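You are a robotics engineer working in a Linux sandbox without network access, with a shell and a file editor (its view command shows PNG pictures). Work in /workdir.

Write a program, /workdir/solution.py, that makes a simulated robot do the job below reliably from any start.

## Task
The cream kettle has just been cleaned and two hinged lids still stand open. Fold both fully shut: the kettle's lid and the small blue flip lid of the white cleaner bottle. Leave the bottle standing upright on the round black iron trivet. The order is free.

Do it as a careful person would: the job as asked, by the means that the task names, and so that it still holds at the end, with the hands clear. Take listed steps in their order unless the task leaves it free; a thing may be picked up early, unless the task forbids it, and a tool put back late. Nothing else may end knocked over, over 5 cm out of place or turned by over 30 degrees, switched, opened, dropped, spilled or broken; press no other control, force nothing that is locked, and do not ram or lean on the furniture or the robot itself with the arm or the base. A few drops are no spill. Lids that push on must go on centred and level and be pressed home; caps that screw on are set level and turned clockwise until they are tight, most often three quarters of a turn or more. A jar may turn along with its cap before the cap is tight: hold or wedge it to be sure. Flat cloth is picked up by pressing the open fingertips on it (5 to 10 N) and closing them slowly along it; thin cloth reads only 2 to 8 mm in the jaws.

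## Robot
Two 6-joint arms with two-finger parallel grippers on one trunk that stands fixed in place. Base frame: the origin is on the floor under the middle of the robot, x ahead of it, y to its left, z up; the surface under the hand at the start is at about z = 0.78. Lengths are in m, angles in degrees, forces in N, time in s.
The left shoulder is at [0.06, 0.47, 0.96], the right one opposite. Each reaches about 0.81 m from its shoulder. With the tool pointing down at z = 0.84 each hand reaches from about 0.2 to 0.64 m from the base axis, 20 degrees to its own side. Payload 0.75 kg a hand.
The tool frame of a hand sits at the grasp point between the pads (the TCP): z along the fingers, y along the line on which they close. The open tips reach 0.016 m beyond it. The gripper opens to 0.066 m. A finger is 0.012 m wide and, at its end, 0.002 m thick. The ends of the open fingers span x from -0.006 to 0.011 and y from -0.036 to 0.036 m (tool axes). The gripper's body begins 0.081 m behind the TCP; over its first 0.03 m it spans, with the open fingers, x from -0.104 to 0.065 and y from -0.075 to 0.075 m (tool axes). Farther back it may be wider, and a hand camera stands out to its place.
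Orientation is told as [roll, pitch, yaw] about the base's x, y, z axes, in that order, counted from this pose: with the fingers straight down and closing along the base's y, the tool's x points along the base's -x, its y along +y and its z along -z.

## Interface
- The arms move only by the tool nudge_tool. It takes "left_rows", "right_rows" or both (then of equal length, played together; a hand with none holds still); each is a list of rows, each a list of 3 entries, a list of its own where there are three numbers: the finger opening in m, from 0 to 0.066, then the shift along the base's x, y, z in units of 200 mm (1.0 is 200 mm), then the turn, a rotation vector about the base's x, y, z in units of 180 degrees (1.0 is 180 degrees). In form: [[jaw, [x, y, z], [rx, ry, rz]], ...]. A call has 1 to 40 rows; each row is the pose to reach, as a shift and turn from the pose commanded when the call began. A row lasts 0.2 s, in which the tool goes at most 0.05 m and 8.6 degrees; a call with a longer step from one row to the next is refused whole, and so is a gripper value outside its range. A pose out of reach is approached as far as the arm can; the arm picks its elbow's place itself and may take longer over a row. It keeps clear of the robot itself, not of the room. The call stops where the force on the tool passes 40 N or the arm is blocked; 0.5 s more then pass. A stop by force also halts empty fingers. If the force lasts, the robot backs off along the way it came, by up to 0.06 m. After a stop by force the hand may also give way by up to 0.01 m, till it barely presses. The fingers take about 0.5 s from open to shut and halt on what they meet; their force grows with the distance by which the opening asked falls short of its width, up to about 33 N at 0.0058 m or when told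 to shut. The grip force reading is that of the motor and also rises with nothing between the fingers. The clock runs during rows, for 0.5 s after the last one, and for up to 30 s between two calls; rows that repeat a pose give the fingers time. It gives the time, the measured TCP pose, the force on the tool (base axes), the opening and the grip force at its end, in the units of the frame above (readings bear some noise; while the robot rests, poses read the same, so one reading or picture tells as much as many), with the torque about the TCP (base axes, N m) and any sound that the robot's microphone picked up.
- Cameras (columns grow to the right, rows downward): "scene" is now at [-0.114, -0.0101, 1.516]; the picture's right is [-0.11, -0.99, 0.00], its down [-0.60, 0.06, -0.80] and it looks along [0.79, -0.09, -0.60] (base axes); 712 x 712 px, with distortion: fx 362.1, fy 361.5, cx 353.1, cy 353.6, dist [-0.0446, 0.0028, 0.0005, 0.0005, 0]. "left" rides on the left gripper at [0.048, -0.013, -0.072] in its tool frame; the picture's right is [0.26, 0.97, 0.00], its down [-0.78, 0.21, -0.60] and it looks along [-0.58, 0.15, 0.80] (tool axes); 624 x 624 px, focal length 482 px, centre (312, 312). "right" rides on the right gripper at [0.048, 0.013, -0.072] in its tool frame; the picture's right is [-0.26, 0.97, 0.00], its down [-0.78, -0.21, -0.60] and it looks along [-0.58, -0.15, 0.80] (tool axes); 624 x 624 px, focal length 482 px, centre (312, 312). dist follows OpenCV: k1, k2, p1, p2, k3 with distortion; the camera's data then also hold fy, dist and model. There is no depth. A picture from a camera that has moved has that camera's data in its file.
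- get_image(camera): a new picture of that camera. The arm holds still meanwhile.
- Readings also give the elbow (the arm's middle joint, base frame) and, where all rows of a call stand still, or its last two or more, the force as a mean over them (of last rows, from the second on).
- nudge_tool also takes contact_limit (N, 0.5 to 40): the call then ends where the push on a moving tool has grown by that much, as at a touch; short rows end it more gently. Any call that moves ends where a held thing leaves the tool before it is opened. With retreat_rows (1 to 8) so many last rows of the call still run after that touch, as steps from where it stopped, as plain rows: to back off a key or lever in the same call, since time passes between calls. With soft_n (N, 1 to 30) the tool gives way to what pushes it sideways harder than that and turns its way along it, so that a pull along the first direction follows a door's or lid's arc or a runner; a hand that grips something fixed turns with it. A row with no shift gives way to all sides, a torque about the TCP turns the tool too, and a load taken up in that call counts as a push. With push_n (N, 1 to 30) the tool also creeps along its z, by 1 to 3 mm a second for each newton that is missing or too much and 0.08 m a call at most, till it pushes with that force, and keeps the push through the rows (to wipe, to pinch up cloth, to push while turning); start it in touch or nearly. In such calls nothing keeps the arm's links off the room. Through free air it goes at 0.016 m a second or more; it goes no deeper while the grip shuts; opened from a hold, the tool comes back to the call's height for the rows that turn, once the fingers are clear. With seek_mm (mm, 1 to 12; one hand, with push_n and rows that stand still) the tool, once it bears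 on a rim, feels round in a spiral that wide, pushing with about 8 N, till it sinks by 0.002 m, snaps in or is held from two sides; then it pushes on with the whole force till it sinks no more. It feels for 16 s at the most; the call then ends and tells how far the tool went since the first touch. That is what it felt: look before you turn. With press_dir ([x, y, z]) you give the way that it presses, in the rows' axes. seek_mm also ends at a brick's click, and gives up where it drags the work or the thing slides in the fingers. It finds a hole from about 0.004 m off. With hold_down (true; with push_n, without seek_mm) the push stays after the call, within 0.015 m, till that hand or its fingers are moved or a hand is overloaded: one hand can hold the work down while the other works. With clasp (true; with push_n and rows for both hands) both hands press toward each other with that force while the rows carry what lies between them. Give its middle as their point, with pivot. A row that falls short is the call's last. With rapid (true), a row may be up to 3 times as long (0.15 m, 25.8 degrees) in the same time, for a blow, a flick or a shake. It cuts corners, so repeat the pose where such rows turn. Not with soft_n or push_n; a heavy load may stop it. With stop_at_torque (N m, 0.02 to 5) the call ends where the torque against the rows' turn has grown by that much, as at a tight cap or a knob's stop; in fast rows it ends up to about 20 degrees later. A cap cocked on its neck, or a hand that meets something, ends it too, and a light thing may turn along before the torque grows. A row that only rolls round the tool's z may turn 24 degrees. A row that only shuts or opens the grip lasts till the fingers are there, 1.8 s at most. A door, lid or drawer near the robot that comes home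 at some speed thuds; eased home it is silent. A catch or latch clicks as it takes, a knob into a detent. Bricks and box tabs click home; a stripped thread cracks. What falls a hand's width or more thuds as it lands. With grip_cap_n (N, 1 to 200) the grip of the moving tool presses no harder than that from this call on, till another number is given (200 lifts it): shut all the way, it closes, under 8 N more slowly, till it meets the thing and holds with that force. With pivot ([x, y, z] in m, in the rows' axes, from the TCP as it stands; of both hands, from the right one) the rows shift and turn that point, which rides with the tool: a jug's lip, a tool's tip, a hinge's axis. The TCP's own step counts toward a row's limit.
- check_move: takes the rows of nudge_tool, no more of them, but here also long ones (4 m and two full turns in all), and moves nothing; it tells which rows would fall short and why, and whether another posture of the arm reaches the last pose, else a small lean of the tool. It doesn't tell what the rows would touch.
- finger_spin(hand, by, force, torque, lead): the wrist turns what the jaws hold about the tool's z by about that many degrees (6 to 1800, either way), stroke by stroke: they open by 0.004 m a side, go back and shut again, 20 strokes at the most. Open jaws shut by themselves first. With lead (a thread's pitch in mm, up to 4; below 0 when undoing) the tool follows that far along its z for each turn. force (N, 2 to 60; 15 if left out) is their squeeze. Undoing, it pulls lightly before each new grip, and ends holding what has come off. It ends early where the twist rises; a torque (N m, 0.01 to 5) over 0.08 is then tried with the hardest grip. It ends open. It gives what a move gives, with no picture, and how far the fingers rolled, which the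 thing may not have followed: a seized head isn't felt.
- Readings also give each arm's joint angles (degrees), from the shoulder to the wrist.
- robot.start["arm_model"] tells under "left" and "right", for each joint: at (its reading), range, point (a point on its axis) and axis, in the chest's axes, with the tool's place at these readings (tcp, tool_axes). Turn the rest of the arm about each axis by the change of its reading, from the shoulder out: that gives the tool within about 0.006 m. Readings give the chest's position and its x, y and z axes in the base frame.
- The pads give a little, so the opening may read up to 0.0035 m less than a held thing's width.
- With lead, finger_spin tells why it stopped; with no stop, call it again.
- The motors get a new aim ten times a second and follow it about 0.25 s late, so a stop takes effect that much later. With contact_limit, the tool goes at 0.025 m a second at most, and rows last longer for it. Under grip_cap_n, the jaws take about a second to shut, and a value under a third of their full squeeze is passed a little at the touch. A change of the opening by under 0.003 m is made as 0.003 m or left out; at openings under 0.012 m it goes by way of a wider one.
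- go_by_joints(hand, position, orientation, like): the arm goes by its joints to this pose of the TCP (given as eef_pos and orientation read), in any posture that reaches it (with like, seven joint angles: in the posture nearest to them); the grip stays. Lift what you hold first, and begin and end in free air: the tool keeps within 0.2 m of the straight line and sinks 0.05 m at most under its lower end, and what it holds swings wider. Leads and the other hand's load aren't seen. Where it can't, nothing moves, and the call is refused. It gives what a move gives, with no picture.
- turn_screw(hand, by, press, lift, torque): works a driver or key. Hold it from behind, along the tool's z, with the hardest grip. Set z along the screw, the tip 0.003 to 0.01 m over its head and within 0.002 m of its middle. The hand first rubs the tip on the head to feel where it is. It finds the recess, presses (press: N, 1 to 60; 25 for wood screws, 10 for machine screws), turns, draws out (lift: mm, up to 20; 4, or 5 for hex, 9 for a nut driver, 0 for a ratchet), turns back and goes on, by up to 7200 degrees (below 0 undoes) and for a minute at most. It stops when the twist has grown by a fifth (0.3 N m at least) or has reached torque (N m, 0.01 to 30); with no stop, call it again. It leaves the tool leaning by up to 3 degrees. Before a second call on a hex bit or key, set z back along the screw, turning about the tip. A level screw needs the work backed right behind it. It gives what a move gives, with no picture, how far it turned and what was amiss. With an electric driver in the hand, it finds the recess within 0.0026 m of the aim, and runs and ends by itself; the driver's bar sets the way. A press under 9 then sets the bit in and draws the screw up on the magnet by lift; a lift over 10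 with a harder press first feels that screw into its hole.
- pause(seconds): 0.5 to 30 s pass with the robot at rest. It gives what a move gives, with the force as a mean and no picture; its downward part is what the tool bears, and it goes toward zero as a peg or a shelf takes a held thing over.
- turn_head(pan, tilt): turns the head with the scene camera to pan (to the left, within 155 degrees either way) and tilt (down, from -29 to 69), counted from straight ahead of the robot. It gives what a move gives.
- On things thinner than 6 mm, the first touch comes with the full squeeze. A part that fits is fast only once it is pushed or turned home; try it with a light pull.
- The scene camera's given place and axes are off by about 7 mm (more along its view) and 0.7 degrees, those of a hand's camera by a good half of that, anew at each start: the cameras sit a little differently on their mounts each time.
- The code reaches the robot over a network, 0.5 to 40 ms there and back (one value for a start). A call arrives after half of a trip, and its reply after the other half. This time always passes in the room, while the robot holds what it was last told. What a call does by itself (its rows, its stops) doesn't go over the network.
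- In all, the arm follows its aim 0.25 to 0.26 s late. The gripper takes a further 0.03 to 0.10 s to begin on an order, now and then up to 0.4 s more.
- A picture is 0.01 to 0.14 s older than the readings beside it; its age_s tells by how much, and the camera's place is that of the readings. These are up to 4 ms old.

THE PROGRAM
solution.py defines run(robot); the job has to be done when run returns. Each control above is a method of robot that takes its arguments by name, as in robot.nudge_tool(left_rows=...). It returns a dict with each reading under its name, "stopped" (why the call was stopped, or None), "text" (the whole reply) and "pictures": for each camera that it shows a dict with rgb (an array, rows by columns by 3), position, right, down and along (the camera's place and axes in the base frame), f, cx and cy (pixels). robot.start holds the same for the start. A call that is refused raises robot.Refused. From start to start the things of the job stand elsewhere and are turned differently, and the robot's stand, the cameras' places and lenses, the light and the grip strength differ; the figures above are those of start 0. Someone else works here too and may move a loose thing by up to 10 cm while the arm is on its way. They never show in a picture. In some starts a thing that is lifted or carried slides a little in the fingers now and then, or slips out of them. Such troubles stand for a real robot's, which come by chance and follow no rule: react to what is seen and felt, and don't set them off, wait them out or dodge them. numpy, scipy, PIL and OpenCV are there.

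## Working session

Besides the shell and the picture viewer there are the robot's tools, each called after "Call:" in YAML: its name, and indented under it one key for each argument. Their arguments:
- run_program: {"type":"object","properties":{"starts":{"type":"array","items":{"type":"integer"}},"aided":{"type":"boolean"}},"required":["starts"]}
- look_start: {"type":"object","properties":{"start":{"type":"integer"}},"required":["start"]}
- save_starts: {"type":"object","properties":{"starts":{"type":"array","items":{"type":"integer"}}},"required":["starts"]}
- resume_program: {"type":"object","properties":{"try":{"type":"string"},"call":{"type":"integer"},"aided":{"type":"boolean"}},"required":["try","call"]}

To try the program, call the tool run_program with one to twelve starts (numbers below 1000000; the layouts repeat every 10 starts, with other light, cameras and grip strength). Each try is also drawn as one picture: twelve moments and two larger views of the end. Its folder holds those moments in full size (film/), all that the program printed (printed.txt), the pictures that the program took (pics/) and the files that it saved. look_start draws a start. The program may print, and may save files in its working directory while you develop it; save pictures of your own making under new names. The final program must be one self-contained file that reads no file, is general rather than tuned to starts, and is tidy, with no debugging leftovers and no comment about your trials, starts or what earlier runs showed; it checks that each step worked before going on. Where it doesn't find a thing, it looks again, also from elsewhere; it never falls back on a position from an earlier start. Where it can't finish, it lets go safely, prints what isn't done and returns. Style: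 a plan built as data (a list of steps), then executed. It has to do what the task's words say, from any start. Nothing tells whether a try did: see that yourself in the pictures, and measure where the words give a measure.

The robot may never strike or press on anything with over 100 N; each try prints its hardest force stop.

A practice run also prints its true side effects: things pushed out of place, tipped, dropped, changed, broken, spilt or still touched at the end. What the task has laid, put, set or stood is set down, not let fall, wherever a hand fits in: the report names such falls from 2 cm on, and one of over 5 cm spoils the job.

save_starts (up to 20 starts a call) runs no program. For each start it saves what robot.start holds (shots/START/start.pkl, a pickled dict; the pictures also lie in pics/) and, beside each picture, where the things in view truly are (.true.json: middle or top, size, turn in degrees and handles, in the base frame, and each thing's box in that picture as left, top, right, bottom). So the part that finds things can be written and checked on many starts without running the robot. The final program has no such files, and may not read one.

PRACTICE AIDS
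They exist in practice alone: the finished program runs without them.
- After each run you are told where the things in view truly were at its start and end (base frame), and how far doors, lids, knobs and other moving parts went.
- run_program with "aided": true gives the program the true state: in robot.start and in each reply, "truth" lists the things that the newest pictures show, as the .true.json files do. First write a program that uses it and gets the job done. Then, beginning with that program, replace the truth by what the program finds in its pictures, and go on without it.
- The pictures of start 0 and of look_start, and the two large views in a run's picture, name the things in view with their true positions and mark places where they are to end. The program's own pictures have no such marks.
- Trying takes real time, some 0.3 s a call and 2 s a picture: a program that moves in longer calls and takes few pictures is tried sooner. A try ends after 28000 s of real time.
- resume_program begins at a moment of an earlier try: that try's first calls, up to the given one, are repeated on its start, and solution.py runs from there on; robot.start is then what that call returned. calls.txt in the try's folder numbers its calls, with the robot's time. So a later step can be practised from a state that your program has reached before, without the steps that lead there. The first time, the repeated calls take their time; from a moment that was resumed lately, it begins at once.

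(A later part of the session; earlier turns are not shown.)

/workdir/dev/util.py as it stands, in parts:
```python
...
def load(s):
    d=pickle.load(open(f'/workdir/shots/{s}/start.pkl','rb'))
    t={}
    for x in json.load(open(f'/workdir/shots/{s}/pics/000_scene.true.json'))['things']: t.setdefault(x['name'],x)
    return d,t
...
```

```bash
cd /workdir; cat src/e_job.py
```

```text
# --------------------------------------------------------------------------
# What is known of the scene, and how it is kept up to date
# --------------------------------------------------------------------------

# Places from which the left hand looks (TCP, lean, roll); the right hand's are their mirror images.
LOOKOUT = ((0.20, 0.33, 1.24), 12, 15)
SURVEYS = [((0, 48), [((0.44, 0.17, 1.20), 45, -160), ((0.36, 0.12, 1.21), 65, -160), ((0.30, 0.20, 1.18), 10, -30)]),
           ((-12, 55), [((0.30, 0.42, 1.22), 0, 0), ((0.46, 0.36, 1.20), 30, -150), ((0.22, 0.16, 1.22), 0, 40)])]
UNKNOWN = [[0.6, 0.0, TABLE + 0.33, 0.4]]       # what the hands keep clear of until the things are found
CLUTTER = [[0.89, y, TABLE + 0.2, 0.23] for y in np.arange(-0.6, 0.61, 0.15)]     # the back of the table
FLOORS = TABLE, TABLE + Trivet.MARK[2]
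STANDING = [(floor + Bottle.MARK[2], turns(6)[:3]) for floor in FLOORS]
LYING = [(TABLE + 0.028, [turn @ rot([0, math.pi / 2, 0]) for turn in turns(16)])]


class Scene:
    def __init__(self, robot):
        self.rig = Rig(robot)
        self.things = {Kettle: None, Bottle: None, Trivet: None}
        self.latched = set()         # the things whose lids were heard to click home

    def __getitem__(self, kind):
        return self.things[kind]

    def posts(self, but=None):
        others = [thing for kind, thing in self.things.items() if kind is not but]
        return CLUTTER + [post for thing in others for post in (thing.posts() if thing else UNKNOWN)]

    def off_trivet(self, point):
        """How far a point is from the trivet's axis."""
        return norm((point - self[Trivet].foot)[:2])

    def go(self, hand, place, lean, roll):
        arm = self.rig.arms[hand]
        place = np.array(place) * [1, arm.side, 1]
        self.rig.travel(hand, arm.posture(place, aim(arm.azimuth(place), lean, roll * arm.side)), self.posts())

    def stand_back(self):
        for hand in HANDS:
            self.go(hand, *LOOKOUT)

    def candidates(self, kind, views):
        """Fits of a thing: near where it was, then anywhere."""
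        steps = Bottle.LOOSE if kind is Bottle else None
        if self[kind]:
            yield [follow(self[kind], views, steps)]
        for stances in (STANDING, LYING) if kind is Bottle else (None,):
            yield search(kind, views, stances, steps)

    def find(self, kind, views):
        """A thing as the views show it for sure, or None."""
        for fits in self.candidates(kind, views):
            for fit in best_of([fit for fit in fits if sure(fit, views)], views):
                fit = rested(fit, views) if kind is Bottle else fit
                strike_out(fit, views)
                return fit
        return None

    def update(self, views):
        self.things = {kind: self.find(kind, views) for kind in self.things}
        return all(self.things.values())

    def survey(self):
        """Looks at the table from many sides, which also calibrates the cameras and the arms."""
        self.stand_back()
        for (pan, tilt), stations in 2 * SURVEYS:
            self.rig.note(self.rig.robot.turn_head(pan=pan, tilt=tilt))
            views = [self.rig.look(camera) for camera in CAMERAS]
            for hand in HANDS:
                for station in stations:
                    self.go(hand, *station)
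                    views.append(self.rig.look(hand))
                self.go(hand, *LOOKOUT)
            if self.update(views):
                return
        raise Trouble("cannot find the " + " and the ".join(kind.NAME for kind in self.things if not self[kind]))

    def review(self):
        """Takes the hands away and looks how things stand."""
        self.stand_back()
        if not self.update([self.rig.look(camera) for camera in CAMERAS]):
            self.survey()

    def confirm(self, kind, hand, steps=None, within=0.015):
        """Fits a thing anew from the hand that is near it, and makes sure that it is still about there."""
        views = [self.rig.look(hand), self.rig.look("scene")]
        fit = refine(self[kind], views, steps or kind.FREE)
        if not sure(fit, views) or norm(fit.mark() - self[kind].mark()) > within:
            raise Trouble("the %s is not where it was" % kind.NAME)
        self.things[kind] = fit

    def hands_near(self, point):
        """The hands with their arms, the nearest first."""
        return sorted(self.rig.arms.items(), key=lambda item: norm(item[1].shoulder - point))

    def passable(self, hand, postures, but, wrist=12):
        """Whether postures were found, are easy on the arm and keep clear of all but one thing."""
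        posts = self.posts(but)
        return bool(postures) and all(self.rig.arms[hand].at_ease(q, wrist) and self.rig.room(hand, q, posts) > 0.005
                                      for q in postures)


def levelling(axes):
    """The least turn that makes the z of these axes point up."""
    across = np.cross(axes[:, 2], UP)
    return rot(across * math.atan2(norm(across), axes[2, 2]) / max(norm(across), 1e-9))


def rested(bottle, views):
    """A freely fitted bottle, stood exactly on the table or the trivet where it is all but upright."""
    if bottle.tilt() > 4:
        return bottle
    foot = np.r_[bottle.mark()[:2], min(FLOORS, key=lambda floor: abs(floor - bottle.foot[2]))]
    return refine(Bottle(foot, levelling(bottle.axes) @ bottle.axes, bottle.lid), views, Bottle.FREE)


# --------------------------------------------------------------------------
# Folding a lid shut with the closed fingertips
# --------------------------------------------------------------------------

def kettle_sweep(kettle, slope):
    """Where the fingertips go: down behind the lid, then along the arc of its knob."""
    wide = Kettle.LIDS[-1]
    behind = kettle.on_lid(wide, [0.07, 0, 0.05 + 0.01 * math.tan(slope)])
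    return [behind + 0.06 * UP, behind] + [kettle.on_lid(a, [0.072, 0, 0.028]) for a in np.linspace(wide, 6, 7)]


def flip_sweep(bottle, slope):
    """Where the fingertips go: down behind the lid, up under its edge, over its arc and down onto the cap.

    The rising finger lifts the edge steeply; a level push that high up would tip the bottle over."""
    flank = UP + bottle.axes[:, 0] * math.tan(max(slope, 0))
    points = [bottle.on_lid(a, [0.04, 0, 0.008]) - (0.009 + 0.00042 * (a - 90)) * flank if a >= 90 else
              bottle.on_lid(a, [np.interp(a, [0, 45], [0.026, 0.031]), 0, np.interp(a, [0, 12], [0.004, 0.008])])
              for a in np.linspace(bottle.lid + 22, 0, 13)]
    return [np.r_[points[0][:2], bottle.mark()[2] + 0.072]] + points


@dataclass(frozen=True)
class Lid:
    """How a thing's lid is shut."""
    kind: type
    sweep: Callable
    slope: float         # the best slope of the pushing flank, in degrees from the vertical; 20 more or less will do
    pace: float          # way per row

    def is_shut(self, scene):
        return scene[self.kind].lid < (20 if self.kind in scene.latched else 5)

    def holds_for(self, ahead):
        """Tool axes whose fingers push toward ahead with their flank, and its slope; the handiest first."""
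        options = []
        for lean, azimuth in [(0, 0)] + [(lean, 30 * k) for lean in (10, 20, 30, 40, 50) for k in range(12)]:
            z = aim(math.radians(azimuth), lean, 0)[:, 2]
            slope = math.radians(13) - math.atan2(z @ ahead, -z[2])
            amiss, aside = abs(math.degrees(slope) - self.slope), math.degrees(math.asin(z @ np.cross(UP, ahead)))
            for twist in (0, 15, -15) if amiss < 20 else ():
                toward = rot_z(math.radians(twist)) @ ahead
                x = -unit(toward - z * (toward @ z))
                options.append((amiss + 0.3 * abs(aside) + 0.4 * abs(twist), np.c_[x, np.cross(z, x), z], slope))
        return [option[1:] for option in sorted(options, key=lambda option: option[0])]

    def prepare(self, scene, thing=None):
        thing = thing or scene[self.kind]
        if thing.tilt() > 10:
            return None
        for wrist, (hand, arm) in product((40, 20), scene.hands_near(thing.mark())):
            for axes, slope in self.holds_for(thing.axes[:, 0]):
                entry, start, *rest = self.sweep(thing, slope)
                down = arm.route([(point - axes @ NIB, axes) for point in (entry, start)])
                over = down and arm.stroke(down[-1], rest + [rest[-1] + 0.02 * UP], 0.05)
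                if over and scene.passable(hand, down + over, self.kind, wrist):
                    return hand, down[0], axes, slope
        return None

    def shut(self, scene, hand, axes, slope):
        rig = scene.rig
        _, start, *rest = self.sweep(scene[self.kind], slope)
        rig.grip(hand, 0.0)
        rig.glide(hand, [(start - axes @ NIB, axes)], 0.012)
        rig.settle(hand, start, NIB)
        scene.confirm(self.kind, hand, dict(x=0.004, y=0.004))
        scene.latched.discard(self.kind)
        clicks = rig.clicks
        rig.stroke(hand, rest, self.pace)
        for _ in range(3):
            if rig.clicks == clicks:
                rig.press(hand, 0.004)
        if rig.clicks > clicks:
            scene.latched.add(self.kind)
        rig.stroke(hand, [rest[-1] + 0.02 * UP], 0.008)
        rig.withdraw(hand, 0.05)


KETTLE_LID = Lid(Kettle, kettle_sweep, slope=20, pace=0.006)
FLIP_LID = Lid(Bottle, flip_sweep, slope=0, pace=0.003)


# --------------------------------------------------------------------------
# Moving the bottle by its cap
# --------------------------------------------------------------------------

HOLD = np.array([0.0, 0.0, 0.198])       # where the TCP goes on the bottle
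HOVER = FLOORS[1] + 0.017                # the height at which its foot is carried
BACK_OFF = 0.085                         # how far from the cap the hand starts and ends
SWERVES = np.radians([0, 25, -25, 50, -50])      # how far the fingers may point aside from the arm


def at_height(point, z):
    return np.r_[point[:2], z]


def place_on_trivet(scene):
    """The trivet's middle, or a little off it where the kettle's handle comes near."""
    middle, handle = scene[Trivet].mark(), scene[Kettle].at([-0.135, 0, Trivet.MARK[2]])
    return middle + unit(middle - handle) * np.clip(0.085 - norm(middle - handle), 0, 0.025)


def setting_down(place, axes):
    """The poses by which a hand stands the bottle on a place and leaves it."""
    return [(at_height(place, HOVER) + HOLD, axes), (place + HOLD - 0.01 * UP, axes),
            (place + HOLD - BACK_OFF * axes[:, 2], axes)]


def take(scene, hand, axes):
    rig = scene.rig
    rig.glide(hand, [(scene[Bottle].at(HOLD) - 0.035 * axes[:, 2], axes)], 0.012)
    scene.confirm(Bottle, hand)
    target = scene[Bottle].at(HOLD) + 0.002 * axes[:, 2]
    rig.glide(hand, [(target, axes)], 0.008)
    rig.settle(hand, target)
    rig.grip(hand, 0.0, grip_cap_n=8)
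    rig.grip(hand, 0.0, grip_cap_n=200)
    if not rig.holds(hand):
        raise Trouble("the fingers missed the cap")


def check_held(scene, hand, expected):
    """Makes sure that the bottle is still held, and looks how it hangs."""
    if not scene.rig.holds(hand):
        raise Trouble("the bottle slipped out of the fingers")
    scene.things[Bottle] = expected
    scene.confirm(Bottle, hand, dict(x=0.004, y=0.004, z=0.004, roll=0.05, pitch=0.05, yaw=0.1), within=0.04)


def move_held(scene, hand, foot, pace, turn=np.eye(3)):
    """Takes the held bottle's foot to a point, turning it upright and by a turn about the vertical."""
    rig, bottle = scene.rig, scene[Bottle]
    tcp, tool = rig.pose(hand)
    turn = turn @ levelling(bottle.axes)
    rig.reach(hand, foot + turn @ (tcp - bottle.foot), turn @ tool, pace)
    now, axes = rig.pose(hand)
    turn = axes @ tool.T
    check_held(scene, hand, Bottle(now + turn @ (bottle.foot - tcp), turn @ bottle.axes, bottle.lid))


def lift(scene, hand):
    for _ in range(3):
        move_held(scene, hand, at_height(scene[Bottle].foot, HOVER), 0.005)
        if scene[Bottle].foot[2] > HOVER - 0.008:
            return
    raise Trouble("the bottle does not come up")


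def set_down(scene, hand):
    """Lowers the held bottle until the hand follows no further, and lets go."""
    rig, bottle = scene.rig, scene[Bottle]
    floor = FLOORS[scene.off_trivet(bottle.foot) < Trivet.RADIUS + 0.03]
    tcp, tool = rig.pose(hand)
    rig.glide(hand, [(tcp - max(bottle.foot[2] - floor, 0.005) * UP, tool)], 0.003)
    stalls = 0
    for _ in range(12):
        stalls = stalls + 1 if rig.press(hand, 0.005) < 0.002 else 0
        if stalls == 2:
            break
    rig.grip(hand, 0.046)
    rig.grip(hand, OPEN)
    scene.things[Bottle] = bottle.moved(z=floor - bottle.foot[2])


def is_on_trivet(scene):
    return scene[Bottle].tilt() < 4 and scene.off_trivet(scene[Bottle].foot) < 0.04


def prepare_carry(scene):
    bottle, place = scene[Bottle], place_on_trivet(scene)
    cap = bottle.at(HOLD)
    if has_fallen(scene):
        return None
    for (hand, arm), swerve, veer in product(scene.hands_near(cap), SWERVES, SWERVES):
        start, end = arm.azimuth(cap) + swerve, arm.azimuth(place) + veer
        # A lid that is still open has to be on the far side of the fingers, and within reach afterwards.
        placed = Bottle(place, rot_z(end - start) @ bottle.axes, bottle.lid)
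        if bottle.lid > 30 and (heading(start) @ bottle.axes[:, 0] > -0.8 or not FLIP_LID.prepare(scene, placed)):
            continue
        for lean in (50, 40, 60, 30, 68):
            first, last = aim(start, lean, 0), aim(end, lean, 0)
            route = arm.route([(cap - BACK_OFF * first[:, 2], first), (cap, first),
                               (at_height(cap, HOVER) + HOLD, first)] + setting_down(place, last))
            if scene.passable(hand, route, Bottle):
                return hand, route[0], first, last
    return None


def carry(scene, hand, first, last):
    rig = scene.rig
    take(scene, hand, first)
    lift(scene, hand)
    move_held(scene, hand, at_height(place_on_trivet(scene), HOVER), 0.012, last @ first.T)
    for _ in range(3):
        views = [rig.look(camera) for camera in CAMERAS if camera != hand]
        for kind in (Kettle, Bottle):
            strike_out(scene[kind], views)
        scene.things[Trivet] = scene.find(Trivet, views) or scene[Trivet]
        above = at_height(place_on_trivet(scene), HOVER)
        if scene[Bottle].tilt() < 4 and norm((scene[Bottle].foot - above)[:2]) < 0.015:
            break
        move_held(scene, hand, above, 0.008)
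    set_down(scene, hand)
    rig.withdraw(hand, BACK_OFF)


def has_fallen(scene):
    return scene[Bottle].tilt() > 35


def raising_arc(cap, place, first, last):
    """Poses that take a fallen bottle's cap up and over until the bottle hangs above a place."""
    way, turn = at_height(place, HOVER) + HOLD - cap, rotvec(last @ first.T)
    return [(cap + way * [1 - math.cos(a), 1 - math.cos(a), math.sin(a)], rot(turn * math.sin(a)) @ first)
            for a in np.radians([15, 30, 45, 60, 75, 90])]


def prepare_raising(scene):
    bottle = scene[Bottle]
    cap, along = bottle.at(HOLD), unit(bottle.axes[:, 2] * [1, 1, 0])
    lain_on = [at_height(bottle.foot + distance * along, TABLE) for distance in (0.0, 0.05, 0.1, 0.15, 0.2)]
    places = [place for place in lain_on if scene.off_trivet(place) > Trivet.RADIUS + 0.055] + [place_on_trivet(scene)]
    for place, (hand, arm), roll in product(places, scene.hands_near(cap), (0, 180)):
        leaning = [aim(math.atan2(along[1], along[0]), lean, roll) for lean in (0, 25, -25, 45, -45)]
        for first, last in product(leaning, leaning):
            route = arm.route([(cap - BACK_OFF * first[:, 2], first), (cap, first)]
                              + raising_arc(cap, place, first, last) + setting_down(place, last))
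            if scene.passable(hand, route, Bottle):
                return hand, route[0], first, last, place
    return None


def raise_bottle(scene, hand, first, last, place):
    """Lifts a fallen bottle by its cap, so that it swings upright between the fingers, and stands it on a place."""
    rig = scene.rig
    take(scene, hand, first)
    bottle = scene[Bottle]
    arc = raising_arc(bottle.at(HOLD), place, first, last)
    rig.glide(hand, arc, 0.008)
    rig.reach(hand, *arc[-1], 0.005)
    check_held(scene, hand, Bottle(rig.pose(hand)[0] - HOLD, levelling(bottle.axes) @ bottle.axes, bottle.lid))
    move_held(scene, hand, at_height(place, HOVER), 0.005)
    set_down(scene, hand)
    rig.withdraw(hand, BACK_OFF)


# --------------------------------------------------------------------------
# The plan
# --------------------------------------------------------------------------

@dataclass(frozen=True)
class Step:
    goal: str
    kind: type           # the thing that is worked on
    done: Callable       # (scene) -> whether the goal is seen to hold
    prepare: Callable    # (scene) -> hand, posture to start from and details; None where it cannot be done now
    act: Callable        # (scene, hand, *details)
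    tries: int = 5


PLAN = [
    Step("the kettle's lid is shut", Kettle, KETTLE_LID.is_shut, KETTLE_LID.prepare, KETTLE_LID.shut),
    Step("the bottle is upright", Bottle, lambda scene: not has_fallen(scene), prepare_raising, raise_bottle),
    Step("the bottle's flip lid is shut", Bottle, FLIP_LID.is_shut, FLIP_LID.prepare, FLIP_LID.shut),
    Step("the bottle stands on the trivet", Bottle, is_on_trivet, prepare_carry, carry, tries=7),
]


def let_go(scene):
    """Sets down what a hand holds, and backs the hands out from among the things."""
    rig = scene.rig
    for hand in HANDS:
        with suppress(Trouble):
            if rig.holds(hand):
                set_down(scene, hand)
        with suppress(Trouble):
            if rig.holds(hand):
                rig.grip(hand, OPEN)
            if rig.pose(hand)[0][2] < TABLE + 0.3:
                rig.withdraw(hand, BACK_OFF)


def next_step(scene, plan, tried):
    """The first step that is not done and can be tried now, with what it has prepared."""
    for step in plan:
        if tried[step] < step.tries and not step.done(scene) and (prepared := step.prepare(scene)):
            return step, *prepared
    return None


def execute(scene, plan):
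    """Works through the plan, looking after each try how things stand."""
    tried = Counter()
    scene.survey()
    while chosen := next_step(scene, plan, tried):
        step, hand, posture, *details = chosen
        tried[step] += 1
        try:
            scene.rig.travel(hand, posture, scene.posts())
            scene.confirm(step.kind, hand)
            step.act(scene, hand, *details)
        except Trouble as trouble:
            print("Setback in seeing that %s: %s." % (step.goal, trouble))
            let_go(scene)
        scene.review()


def run(robot):
    scene = Scene(robot)
    try:
        execute(scene, PLAN)
    except Trouble as trouble:
        print("Cannot go on: %s." % trouble)
        let_go(scene)
    left_undone = [step.goal for step in PLAN if not (all(scene.things.values()) and step.done(scene))]
    print("Not seen to be done: %s." % "; ".join(left_undone) if left_undone else "The job is done.")
```

```bash
cd /workdir; cat runs/012_start28/calls.txt | sed -n 50,82p; cat dev/sheet.py; cat dev/replay.py; cat dev/spy.py; ls runs/012_start28 runs/012_start28/pics | head -70
```

```text
50 118.8 s get_image
51 119.6 s get_image
52 125.7 s nudge_tool
53 125.7 s get_image
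54 126.4 s get_image
55 129.1 s nudge_tool
56 129.2 s get_image
57 129.9 s get_image
58 132.6 s nudge_tool
59 133.5 s nudge_tool
60 137.0 s nudge_tool
61 138.3 s nudge_tool
62 139.6 s nudge_tool
63 141.8 s nudge_tool
64 143.8 s nudge_tool
65 146.1 s nudge_tool
66 149.5 s nudge_tool
67 149.5 s get_image
68 150.5 s get_image
69 151.5 s get_image
70 157.9 s nudge_tool
71 157.9 s get_image
72 158.9 s get_image
73 161.8 s nudge_tool
74 161.8 s get_image
75 162.7 s get_image
76 166.3 s nudge_tool
77 169.6 s nudge_tool
78 169.6 s get_image
79 170.7 s get_image
80 171.6 s get_image
81 177.7 s nudge_tool
82 177.7 s get_image
import sys,pickle
from util import *
run=sys.argv[1]; L=pickle.load(open('/workdir/runs/%s/log.pkl'%run,'rb')); ims=[]
for c in sys.argv[2:]:
    n,k,r=L[int(c)]; p=list(r['pictures'].values())[0]; im=gam(np.array(p['rgb']),0.6)
    if k.get('camera')=='scene': im=cv2.resize(im[220:460,230:470],(624,624),interpolation=cv2.INTER_CUBIC)
    im=cv2.resize(im,(480,480),interpolation=cv2.INTER_AREA); cv2.putText(im,c,(5,20),0,0.7,(255,255,0),2); ims.append(im)
mont(ims,4,'/workdir/m0.png')
import pickle,sys,os,glob
SRC=['a_base','b_sight','c_find']
exec(''.join(open('/workdir/src/%s.py'%n).read() for n in SRC))
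np.set_printoptions(precision=4,suppress=True,linewidth=200)
def replay(run):
    """calibrated views of a logged try, each with the truth of its moment"""
    cache='/workdir/runs/%s/views.pkl'%run
    L=pickle.load(open('/workdir/runs/%s/log.pkl'%run,'rb'))
    st=dict(L[0][2]); arms={h:Arm(h,st) for h in HANDS}
    if os.path.exists(cache):
        D,off=pickle.load(open(cache,'rb')); V=[]
        for d in D:
            c=d['camera']; v=View(c,L[d['call']][2]['pictures'][c]); v.__dict__.update(d); V.append(v)
        for h in HANDS: arms[h].offset=off[h]
        return L,V,arms
    cal=Calibration(arms); V=[]; truth={}
    for i,(n,k,r) in enumerate(L):
        st.update(r)
        for t in reversed(r.get('truth') or []): truth[t['name']]=t
        if n=='get_image':
            c=k['camera']; p=r['pictures'][c]
            v=View(c,p) if c=='scene' else View(c,p,np.radians(st[c+'_joint angles'])[JOINTS])
            v.call=i; v.truth=dict(truth); cal.add(v); V.append(v)
    keep=('camera','q','position','axes','call','truth','links','slack')
    pickle.dump(([{k:getattr(v,k) for k in keep} for v in V],{h:arms[h].offset for h in HANDS}),open(cache,'wb'))
    print(run,'errors',np.degrees(cal.errors[:6]).round(1),(cal.errors[6:9]*1e3).round(1),np.degrees(cal.errors[12:18]).round(1),(cal.errors[18:21]*1e3).round(1))
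    return L,V,arms
from util import gam,poly,mont
def crop(v,p,half,size,draw=(),g=0.55):
    c=v.project(np.array([p]))[0]; r=half*v.f/max((np.array(p)-v.position)@v.axes[:,2],0.03); k=size/(2*r)
    M=np.array([[k,0,size/2-k*c[0]],[0,k,size/2-k*c[1]]])
    im=cv2.warpAffine(gam(v.rgb,g),M,(size,size),flags=cv2.INTER_CUBIC)
    for d in draw: poly(im,np.clip(v.project(d)*k+M[:,2],-5000,5000))
    return im

def shaded(run):
    L,V,arms=replay(run); st={}; cols={c:[] for c in ('scene','left','right')}; by={v.call:v for v in V}
    for i,(n,k,r) in enumerate(L):
        st.update(r)
        if i in by:
            v=by[i]; hid=[]
            for h in HANDS:
                q=np.radians(st[h+'_joint angles'])[JOINTS]
                hid+=arms[h].fingers(q,st[h+'_opening'])+(arms[h].links(q) if h!=v.camera else [])
            evidence(v,hid,cols[v.camera])
    return L,V,arms
def true_things(T):
    b=T['cream cleaner']; B=Bottle(np.array(b['centre'])-UP*0.103,rot_z(math.radians(b['yaw']-90)),T['cream cleaner flip lid']['now'])
    Ld=T['kettle lid']; u=np.cross(UP,unit(Ld['axis'])); K=Kettle(np.array(Ld['pivot'])+0.062*u-0.199*UP,rot_z(math.atan2(u[1],u[0])),Ld['now'])
    t=T['trivet']; c=np.array(t.get('top',t.get('centre'))); c[2]=TABLE
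    return K,Trivet(c,np.eye(3)),B
def diff(a,b):
    return '%s d %s yaw %+.0f lid %.0f/%.0f'%(a.NAME,((a.at(a.MARK)-b.at(b.MARK))*1e3).round(1),math.degrees(wrap(math.atan2(a.axes[1,0],a.axes[0,0])-math.atan2(b.axes[1,0],b.axes[0,0]))),a.lid,b.lid)
def show(v,things,p,half,size=320):
    c=v.project(np.array([p]))[0]; r=half*v.f/max((np.array(p)-v.position)@v.axes[:,2],0.03); k=size/(2*r)
    M=np.array([[k,0,size/2-k*c[0]],[0,k,size/2-k*c[1]]]); im=gam(v.rgb,0.6)
    im[v.maps[0][...,3]==0,0]//=3
    im=cv2.warpAffine(im,M,(size,size),flags=cv2.INTER_CUBIC)
    for t in things:
        for _,pts in t.parts():
            o=v.outline(pts)
            if o is not None: poly(im,np.clip(np.r_[o,o[:1]]*k+M[:,2],-5000,5000))
    return im
def fills(t,views):
    a=sum(overlap(v,t.parts(),t.at(t.MARK),t.DETAIL) for v in views)
    return '/'.join('%.2f'%(x/y) for x,y in zip(*a) if y>1e-5)


# ---- development instrumentation ----
import pickle, time
np.set_printoptions(precision=4,suppress=True,linewidth=200)
class Spy:
    def __init__(s,robot):
        s._r=robot; s.start=robot.start; s.Refused=robot.Refused; s.truth={}; s.log=[('start',{},robot.start)]; s._t(robot.start)
    def _t(s,r):
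        for t in reversed(r.get('truth') or []): s.truth[t['name']]=t
    def __getattr__(s,n):
        f=getattr(s._r,n)
        def g(**kw):
            r=f(**kw); s._t(r); s.log.append((n,kw,r))
            extra=[l for l in r['text'].split('\n') if not l.startswith(('time','left','right','chest','head','taken'))]
            if extra: say(' | '.join(extra)[:200])
            return r
        return g
SPY=None; LINES=[]; MINS={}
def say(*a):
    LINES.append('[%d] '%(len(SPY.log)-1)+' '.join(str(x) for x in a))
def tell(t,kind):
    if t is None: return kind.NAME+' NONE'
    o='%s %s yaw %.0f tilt %.1f lid %.0f'%(kind.NAME,t.foot,math.degrees(math.atan2(t.axes[1,0],t.axes[0,0])),t.tilt(),t.lid)
    T=SPY.truth
    if kind is Bottle and 'cream cleaner' in T:
        b=T['cream cleaner']; o+=' | centre err %s true yaw %s tilt %s lid %s'%(((t.at([0,0,.103])-b['centre'])*1e3).round(),b.get('yaw',0)-90,b['tilt'],T.get('cream cleaner flip lid',{}).get('now'))
    if kind is Kettle and 'kettle lid' in T: o+=' | true lid %s'%T['kettle lid']['now']
    return o
def ratio(t,views):
    if t is None: return ''
    a=sum(overlap(v,t.parts(),t.mark(),t.DETAIL)[:,3] for v in views); return 'edges %.2f of %.2f'%(a[0]/max(a[1],1e-9),a[1])
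_find=Scene.find
def find(s,kind,views):
    import copy; old=s[kind]; keep=[copy.copy(v) for v in views]
    for v in keep: v.maps=[m.copy() for m in v.maps]
    t0=time.process_time(); new=_find(s,kind,views); MINS.setdefault(kind.NAME,[]).append(ratio(new,keep)[6:10])
    if kind is Bottle or old is None or new is None or norm(old.foot-new.foot)>0.004 or abs(old.lid-new.lid)>5: say('find',len(views),tell(new,kind),ratio(new,keep),'%.1fs'%(time.process_time()-t0))
    return new
Scene.find=find
_cl=Scene.confirm
def confirm(s,kind,hand,steps=None,**k):
    old=s[kind]
    try: _cl(s,kind,hand,steps,**k)
    except Trouble:
        V=s.rig.calibration.views[-2:]; f=refine(old,V,steps or kind.FREE); say('confirm FAILED',tell(f,kind),ratio(f,V),'%.1fmm'%(1e3*norm(f.mark()-old.mark()))); raise
    V=s.rig.calibration.views[-2:]; MINS.setdefault('close',[]).append(ratio(s[kind],V)[6:10])
    say('close %.1fmm'%(norm(old.mark()-s[kind].mark())*1e3),tell(s[kind],kind),ratio(s[kind],V),'jaw %.4f'%s.rig.opening(hand))
Scene.confirm=confirm
_ns=next_step
def next_step(*a):
    t0=time.process_time(); r=_ns(*a)
    if r: say('STEP',r[0].goal,r[1],np.degrees(r[2]).round(),'lean %.0f'%math.degrees(math.acos(-r[3][2,2])),'slope %.0f'%math.degrees(r[4]) if np.ndim(r[4])==0 else '','%.1fs'%(time.process_time()-t0))
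    return r
_press=Rig.press
def press(s,h,d):
    r=_press(s,h,d); say('press %.1f'%(r*1e3),s.state[h+'_force']); return r
Rig.press=press
_run=run
def run(robot):
    global SPY
    SPY=Spy(robot); LINES.clear(); MINS.clear()
    try: _run(SPY)
    finally:
        say(MINS); pickle.dump(SPY.log,open('log.pkl','wb')); open('notes.txt','w').write('\n'.join(LINES)+'\n')
runs/012_start28:
calls.txt
film
film.png
log.pkl
notes.txt
pics
printed.txt
solution.py

runs/012_start28/pics:
000_left.json
000_left.png
000_right.json
000_right.png
000_scene.json
000_scene.png
005_scene.json
005_scene.png
006_left.json
006_left.png
007_right.json
007_right.png
010_left.json
010_left.png
012_left.json
012_left.png
015_left.json
015_left.png
019_right.json
019_right.png
021_right.json
021_right.png
024_right.json
024_right.png
028_left.json
028_left.png
029_scene.json
029_scene.png
032_left.json
032_left.png
033_scene.json
033_scene.png
040_scene.json
040_scene.png
041_left.json
041_left.png
042_right.json
042_right.png
045_right.json
045_right.png
046_scene.json
046_scene.png
052_right.json
052_right.png
053_scene.json
053_scene.png
061_scene.json
061_scene.png
062_left.json
062_left.png
063_right.json
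063_right.png
066_right.json
066_right.png
067_scene.json
067_scene.png
069_right.json
069_right.png
070_scene.json
```

```bash
cd /workdir/dev; python sheet.py 012_start28 53 56 67 68 69 71 74 75; python - <<'E'
import pickle,numpy as np
L=pickle.load(open('/workdir/runs/012_start28/log.pkl','rb'))
for i in range(55,70):
    n,k,r=L[i]
    print(i,n,{a:b for a,b in k.items() if 'rows' not in a}, len(k.get('right_rows',[])), r.get('time'), r.get('right_eef_pos'), r.get('right_opening'), r.get('right_finger_force'), r.get('right_force'), r.get('stopped'), r.get('heard'))
    for t in r.get('truth') or []:
        if 'cleaner' in t['name']: print('    ',{a:b for a,b in t.items() if a in('name','centre','yaw','tilt','now')})
E
```

```text
55 nudge_tool {} 6 129.1 [0.4788, -0.1679, 1.0076] 0.066 0.1 [-11.0, -9.5, -2.3] None None
     {'name': 'cream cleaner flip lid', 'centre': [0.5, -0.16, 0.99], 'now': -0.0}
     {'name': 'cream cleaner', 'centre': [0.5, -0.16, 0.883], 'yaw': 74.0, 'tilt': 0}
56 get_image {'camera': 'right'} 0 None None None None None None None
     {'name': 'cream cleaner flip lid', 'centre': [0.5, -0.16, 0.99], 'now': -0.0}
     {'name': 'cream cleaner', 'centre': [0.5, -0.16, 0.883], 'yaw': 74.0, 'tilt': 0}
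57 get_image {'camera': 'scene'} 0 None None None None None None None
     {'name': 'cream cleaner flip lid', 'centre': [0.5, -0.16, 0.99], 'now': -0.0}
     {'name': 'cream cleaner', 'centre': [0.5, -0.16, 0.883], 'yaw': 74.0, 'tilt': 0}
58 nudge_tool {} 6 132.6 [0.4988, -0.1516, 0.9803] 0.066 0.0 [-13.2, -9.3, -1.0] None None
     {'name': 'cream cleaner flip lid', 'centre': [0.5, -0.16, 0.99], 'now': -0.0}
     {'name': 'cream cleaner', 'centre': [0.5, -0.16, 0.883], 'yaw': 74.0, 'tilt': 0}
59 nudge_tool {} 2 133.5 [0.498, -0.154, 0.9788] 0.066 0.0 [-3.6, -2.1, -5.8] None None
     {'name': 'cream cleaner flip lid', 'centre': [0.5, -0.16, 0.99], 'now': -0.0}
     {'name': 'cream cleaner', 'centre': [0.5, -0.16, 0.883], 'yaw': 74.0, 'tilt': 0}
60 nudge_tool {'grip_cap_n': 8} 4 137.0 [0.4986, -0.154, 0.9805] 0.0384 8.6 [-2.6, -1.1, 0.3] None None
     {'name': 'cream cleaner flip lid', 'centre': [0.5, -0.16, 0.99], 'now': -0.0}
     {'name': 'cream cleaner', 'centre': [0.5, -0.16, 0.883], 'yaw': 74.0, 'tilt': 0}
61 nudge_tool {'grip_cap_n': 8} 4 138.3 [0.4985, -0.154, 0.9805] 0.0384 8.1 [-2.0, -2.1, -0.5] None None
     {'name': 'cream cleaner flip lid', 'centre': [0.5, -0.16, 0.99], 'now': -0.0}
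     {'name': 'cream cleaner', 'centre': [0.5, -0.16, 0.883], 'yaw': 74.0, 'tilt': 0}
62 nudge_tool {'grip_cap_n': 200} 4 139.6 [0.4985, -0.1539, 0.9806] 0.038 31.5 [5.2, 2.5, 0.2] None None
     {'name': 'cream cleaner flip lid', 'centre': [0.5, -0.16, 0.99], 'now': -0.0}
     {'name': 'cream cleaner', 'centre': [0.5, -0.16, 0.883], 'yaw': 73.0, 'tilt': 0}
63 nudge_tool {} 8 141.8 [0.4972, -0.1546, 0.9956] 0.038 32.0 [2.0, 2.4, -18.0] None None
     {'name': 'cream cleaner flip lid', 'centre': [0.498, -0.16, 1.005], 'now': -0.0}
     {'name': 'cream cleaner', 'centre': [0.496, -0.163, 0.898], 'yaw': 74.0, 'tilt': 2}
64 nudge_tool {} 5 143.8 [0.5001, -0.1539, 1.034] 0.0 22.6 [2.6, 2.1, 1.4] stopped in row 5 (right hand): the held thing left the tool; the commanded pose is now the measured one None
     {'name': 'cream cleaner flip lid', 'centre': [0.502, -0.17, 0.99], 'now': -0.0}
     {'name': 'cream cleaner', 'centre': [0.502, -0.17, 0.883], 'yaw': 91.0, 'tilt': 0}
65 nudge_tool {} 9 146.1 [0.4557, -0.1864, 1.0934] 0.0 22.8 [13.0, 10.7, 2.7] None None
     {'name': 'cream cleaner flip lid', 'centre': [0.502, -0.17, 0.99], 'now': -0.0}
     {'name': 'cream cleaner', 'centre': [0.502, -0.17, 0.883], 'yaw': 91.0, 'tilt': 0}
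66 nudge_tool {} 14 149.5 [0.2048, -0.3284, 1.245] 0.066 0.0 [1.6, 2.6, -6.6] None None
     {'name': 'cream cleaner flip lid', 'centre': [0.502, -0.17, 0.99], 'now': -0.0}
     {'name': 'cream cleaner', 'centre': [0.502, -0.17, 0.883], 'yaw': 91.0, 'tilt': 0}
67 get_image {'camera': 'scene'} 0 None None None None None None None
     {'name': 'cream cleaner flip lid', 'centre': [0.502, -0.17, 0.99], 'now': -0.0}
     {'name': 'cream cleaner', 'centre': [0.502, -0.17, 0.883], 'yaw': 91.0, 'tilt': 0}
68 get_image {'camera': 'left'} 0 None None None None None None None
     {'name': 'cream cleaner flip lid', 'centre': [0.502, -0.17, 0.99], 'now': -0.0}
     {'name': 'cream cleaner', 'centre': [0.502, -0.17, 0.883], 'yaw': 91.0, 'tilt': 0}
69 get_image {'camera': 'right'} 0 None None None None None None None
     {'name': 'cream cleaner flip lid', 'centre': [0.502, -0.17, 0.99], 'now': -0.0}
     {'name': 'cream cleaner', 'centre': [0.502, -0.17, 0.883], 'yaw': 91.0, 'tilt': 0}
```

View /workdir/m0.png

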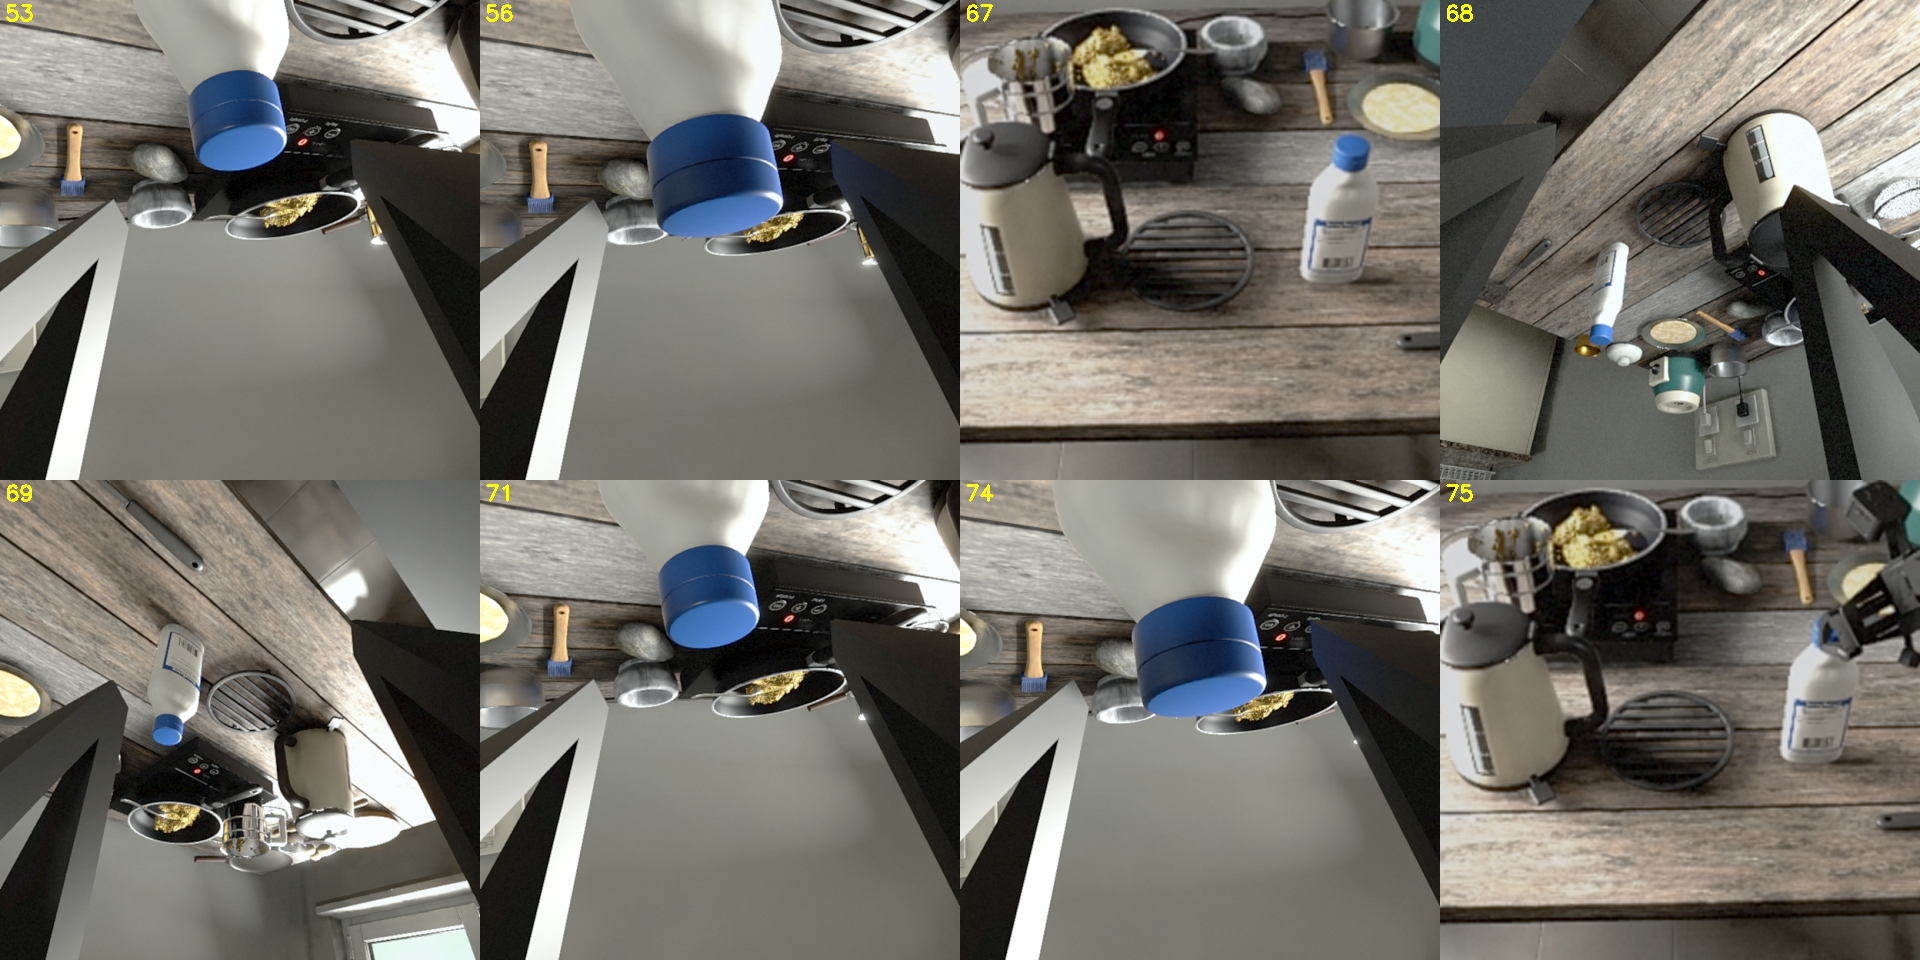

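```bash
cd /workdir; ls runs; ls runs/*/log.pkl | wc -l; ls runs/*/views.pkl | wc -l; df -h . | tail -1; for r in runs/012_*; do echo $r; tail -1 $r/notes.txt; done
```

```text
002_start0
003_start3
004_start0
005_start0
005_start1
006_start2
006_start4
006_start5
006_start6
006_start7
006_start8
007_start4
007_start5
007_start8
008_start4
009_start4
009_start5
009_start8
010_start0
011_start21
011_start22
011_start23
011_start24
011_start25
011_start26
012_start27
012_start28
012_start29
012_start30
012_start32
012_start33
012_start34
012_start36
33
19
/dev/vda        252G  3.6G   78G   5% /
runs/012_start27
[86] {'kettle': ['0.58', '0.58', '0.58', '0.58'], 'bottle': ['0.56', '0.56', '0.56', '0.63'], 'trivet': ['0.43', '0.43', '0.41', '0.32', '0.38'], 'close': ['0.59', '0.67', '0.58', '0.61', '0.57', '0.56', '0.72', '0.80']}
runs/012_start28
[135] {'kettle': ['0.49', '0.46', '0.45', '0.47', '0.46', '0.46', '0.45', '0.46', '0.47', '0.46'], 'bottle': ['0.50', '0.49', '0.50', '0.39', '0.39', '0.39', '0.39', '0.39', '0.39', '0.39'], 'trivet': ['0.40', '0.36', '0.36', '0.34', '0.37', '0.36', '0.37', '0.35', '0.35', '0.35'], 'close': ['0.42', '0.48', '0.43', '0.52', '0.51', '0.46', '0.39', '0.39', '0.39', '0.39', '0.40', '0.38']}
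runs/012_start29
[84] {'kettle': ['0.58', '0.54', '0.55', '0.54'], 'bottle': ['0.57', '0.52', '0.51', '0.49'], 'trivet': ['0.41', '0.39', '0.41', '0.38', '0.39'], 'close': ['0.53', '0.57', '0.59', '0.64', '0.56', '0.52', '0.65', '0.71']}
runs/012_start30
[82] {'kettle': ['0.55', '0.53', '0.54', '0.52'], 'bottle': ['0.53', '0.57', '0.55', '0.60'], 'trivet': ['0.36', '0.41', '0.41', '0.40', '0.38'], 'close': ['0.47', '0.56', '0.54', '0.65', '0.59', '0.57', '0.71', '0.80']}
runs/012_start32
[83] {'kettle': ['0.58', '0.57', '0.56', '0.56'], 'bottle': ['0.57', '0.53', '0.51', '0.58'], 'trivet': ['0.39', '0.40', '0.41', '0.37', '0.40'], 'close': ['0.60', '0.63', '0.53', '0.56', '0.55', '0.55', '0.65', '0.77']}
runs/012_start33
[82] {'kettle': ['0.56', '0.55', '0.54', '0.54'], 'bottle': ['0.59', '0.56', '0.55', '0.55'], 'trivet': ['0.40', '0.40', '0.40', '0.37', '0.34'], 'close': ['0.52', '0.57', '0.56', '0.73', '0.60', '0.57', '0.68', '0.72']}
runs/012_start34
[81] {'kettle': ['0.60', '0.58', '0.58', '0.58'], 'bottle': ['0.54', '0.55', '0.52', '0.62'], 'trivet': ['0.39', '0.43', '0.44', '0.43', '0.43'], 'close': ['0.60', '0.65', '0.54', '0.56', '0.52', '0.57', '0.67', '0.79']}
runs/012_start36
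[86] {'kettle': ['0.56', '0.57', '0.57', '0.57'], 'bottle': ['0.57', '0.58', '0.55', '0.61'], 'trivet': ['0.41', '0.42', '0.40', '0.37', '0.40'], 'close': ['0.58', '0.65', '0.62', '0.74', '0.50', '0.53', '0.73', '0.81']}
```

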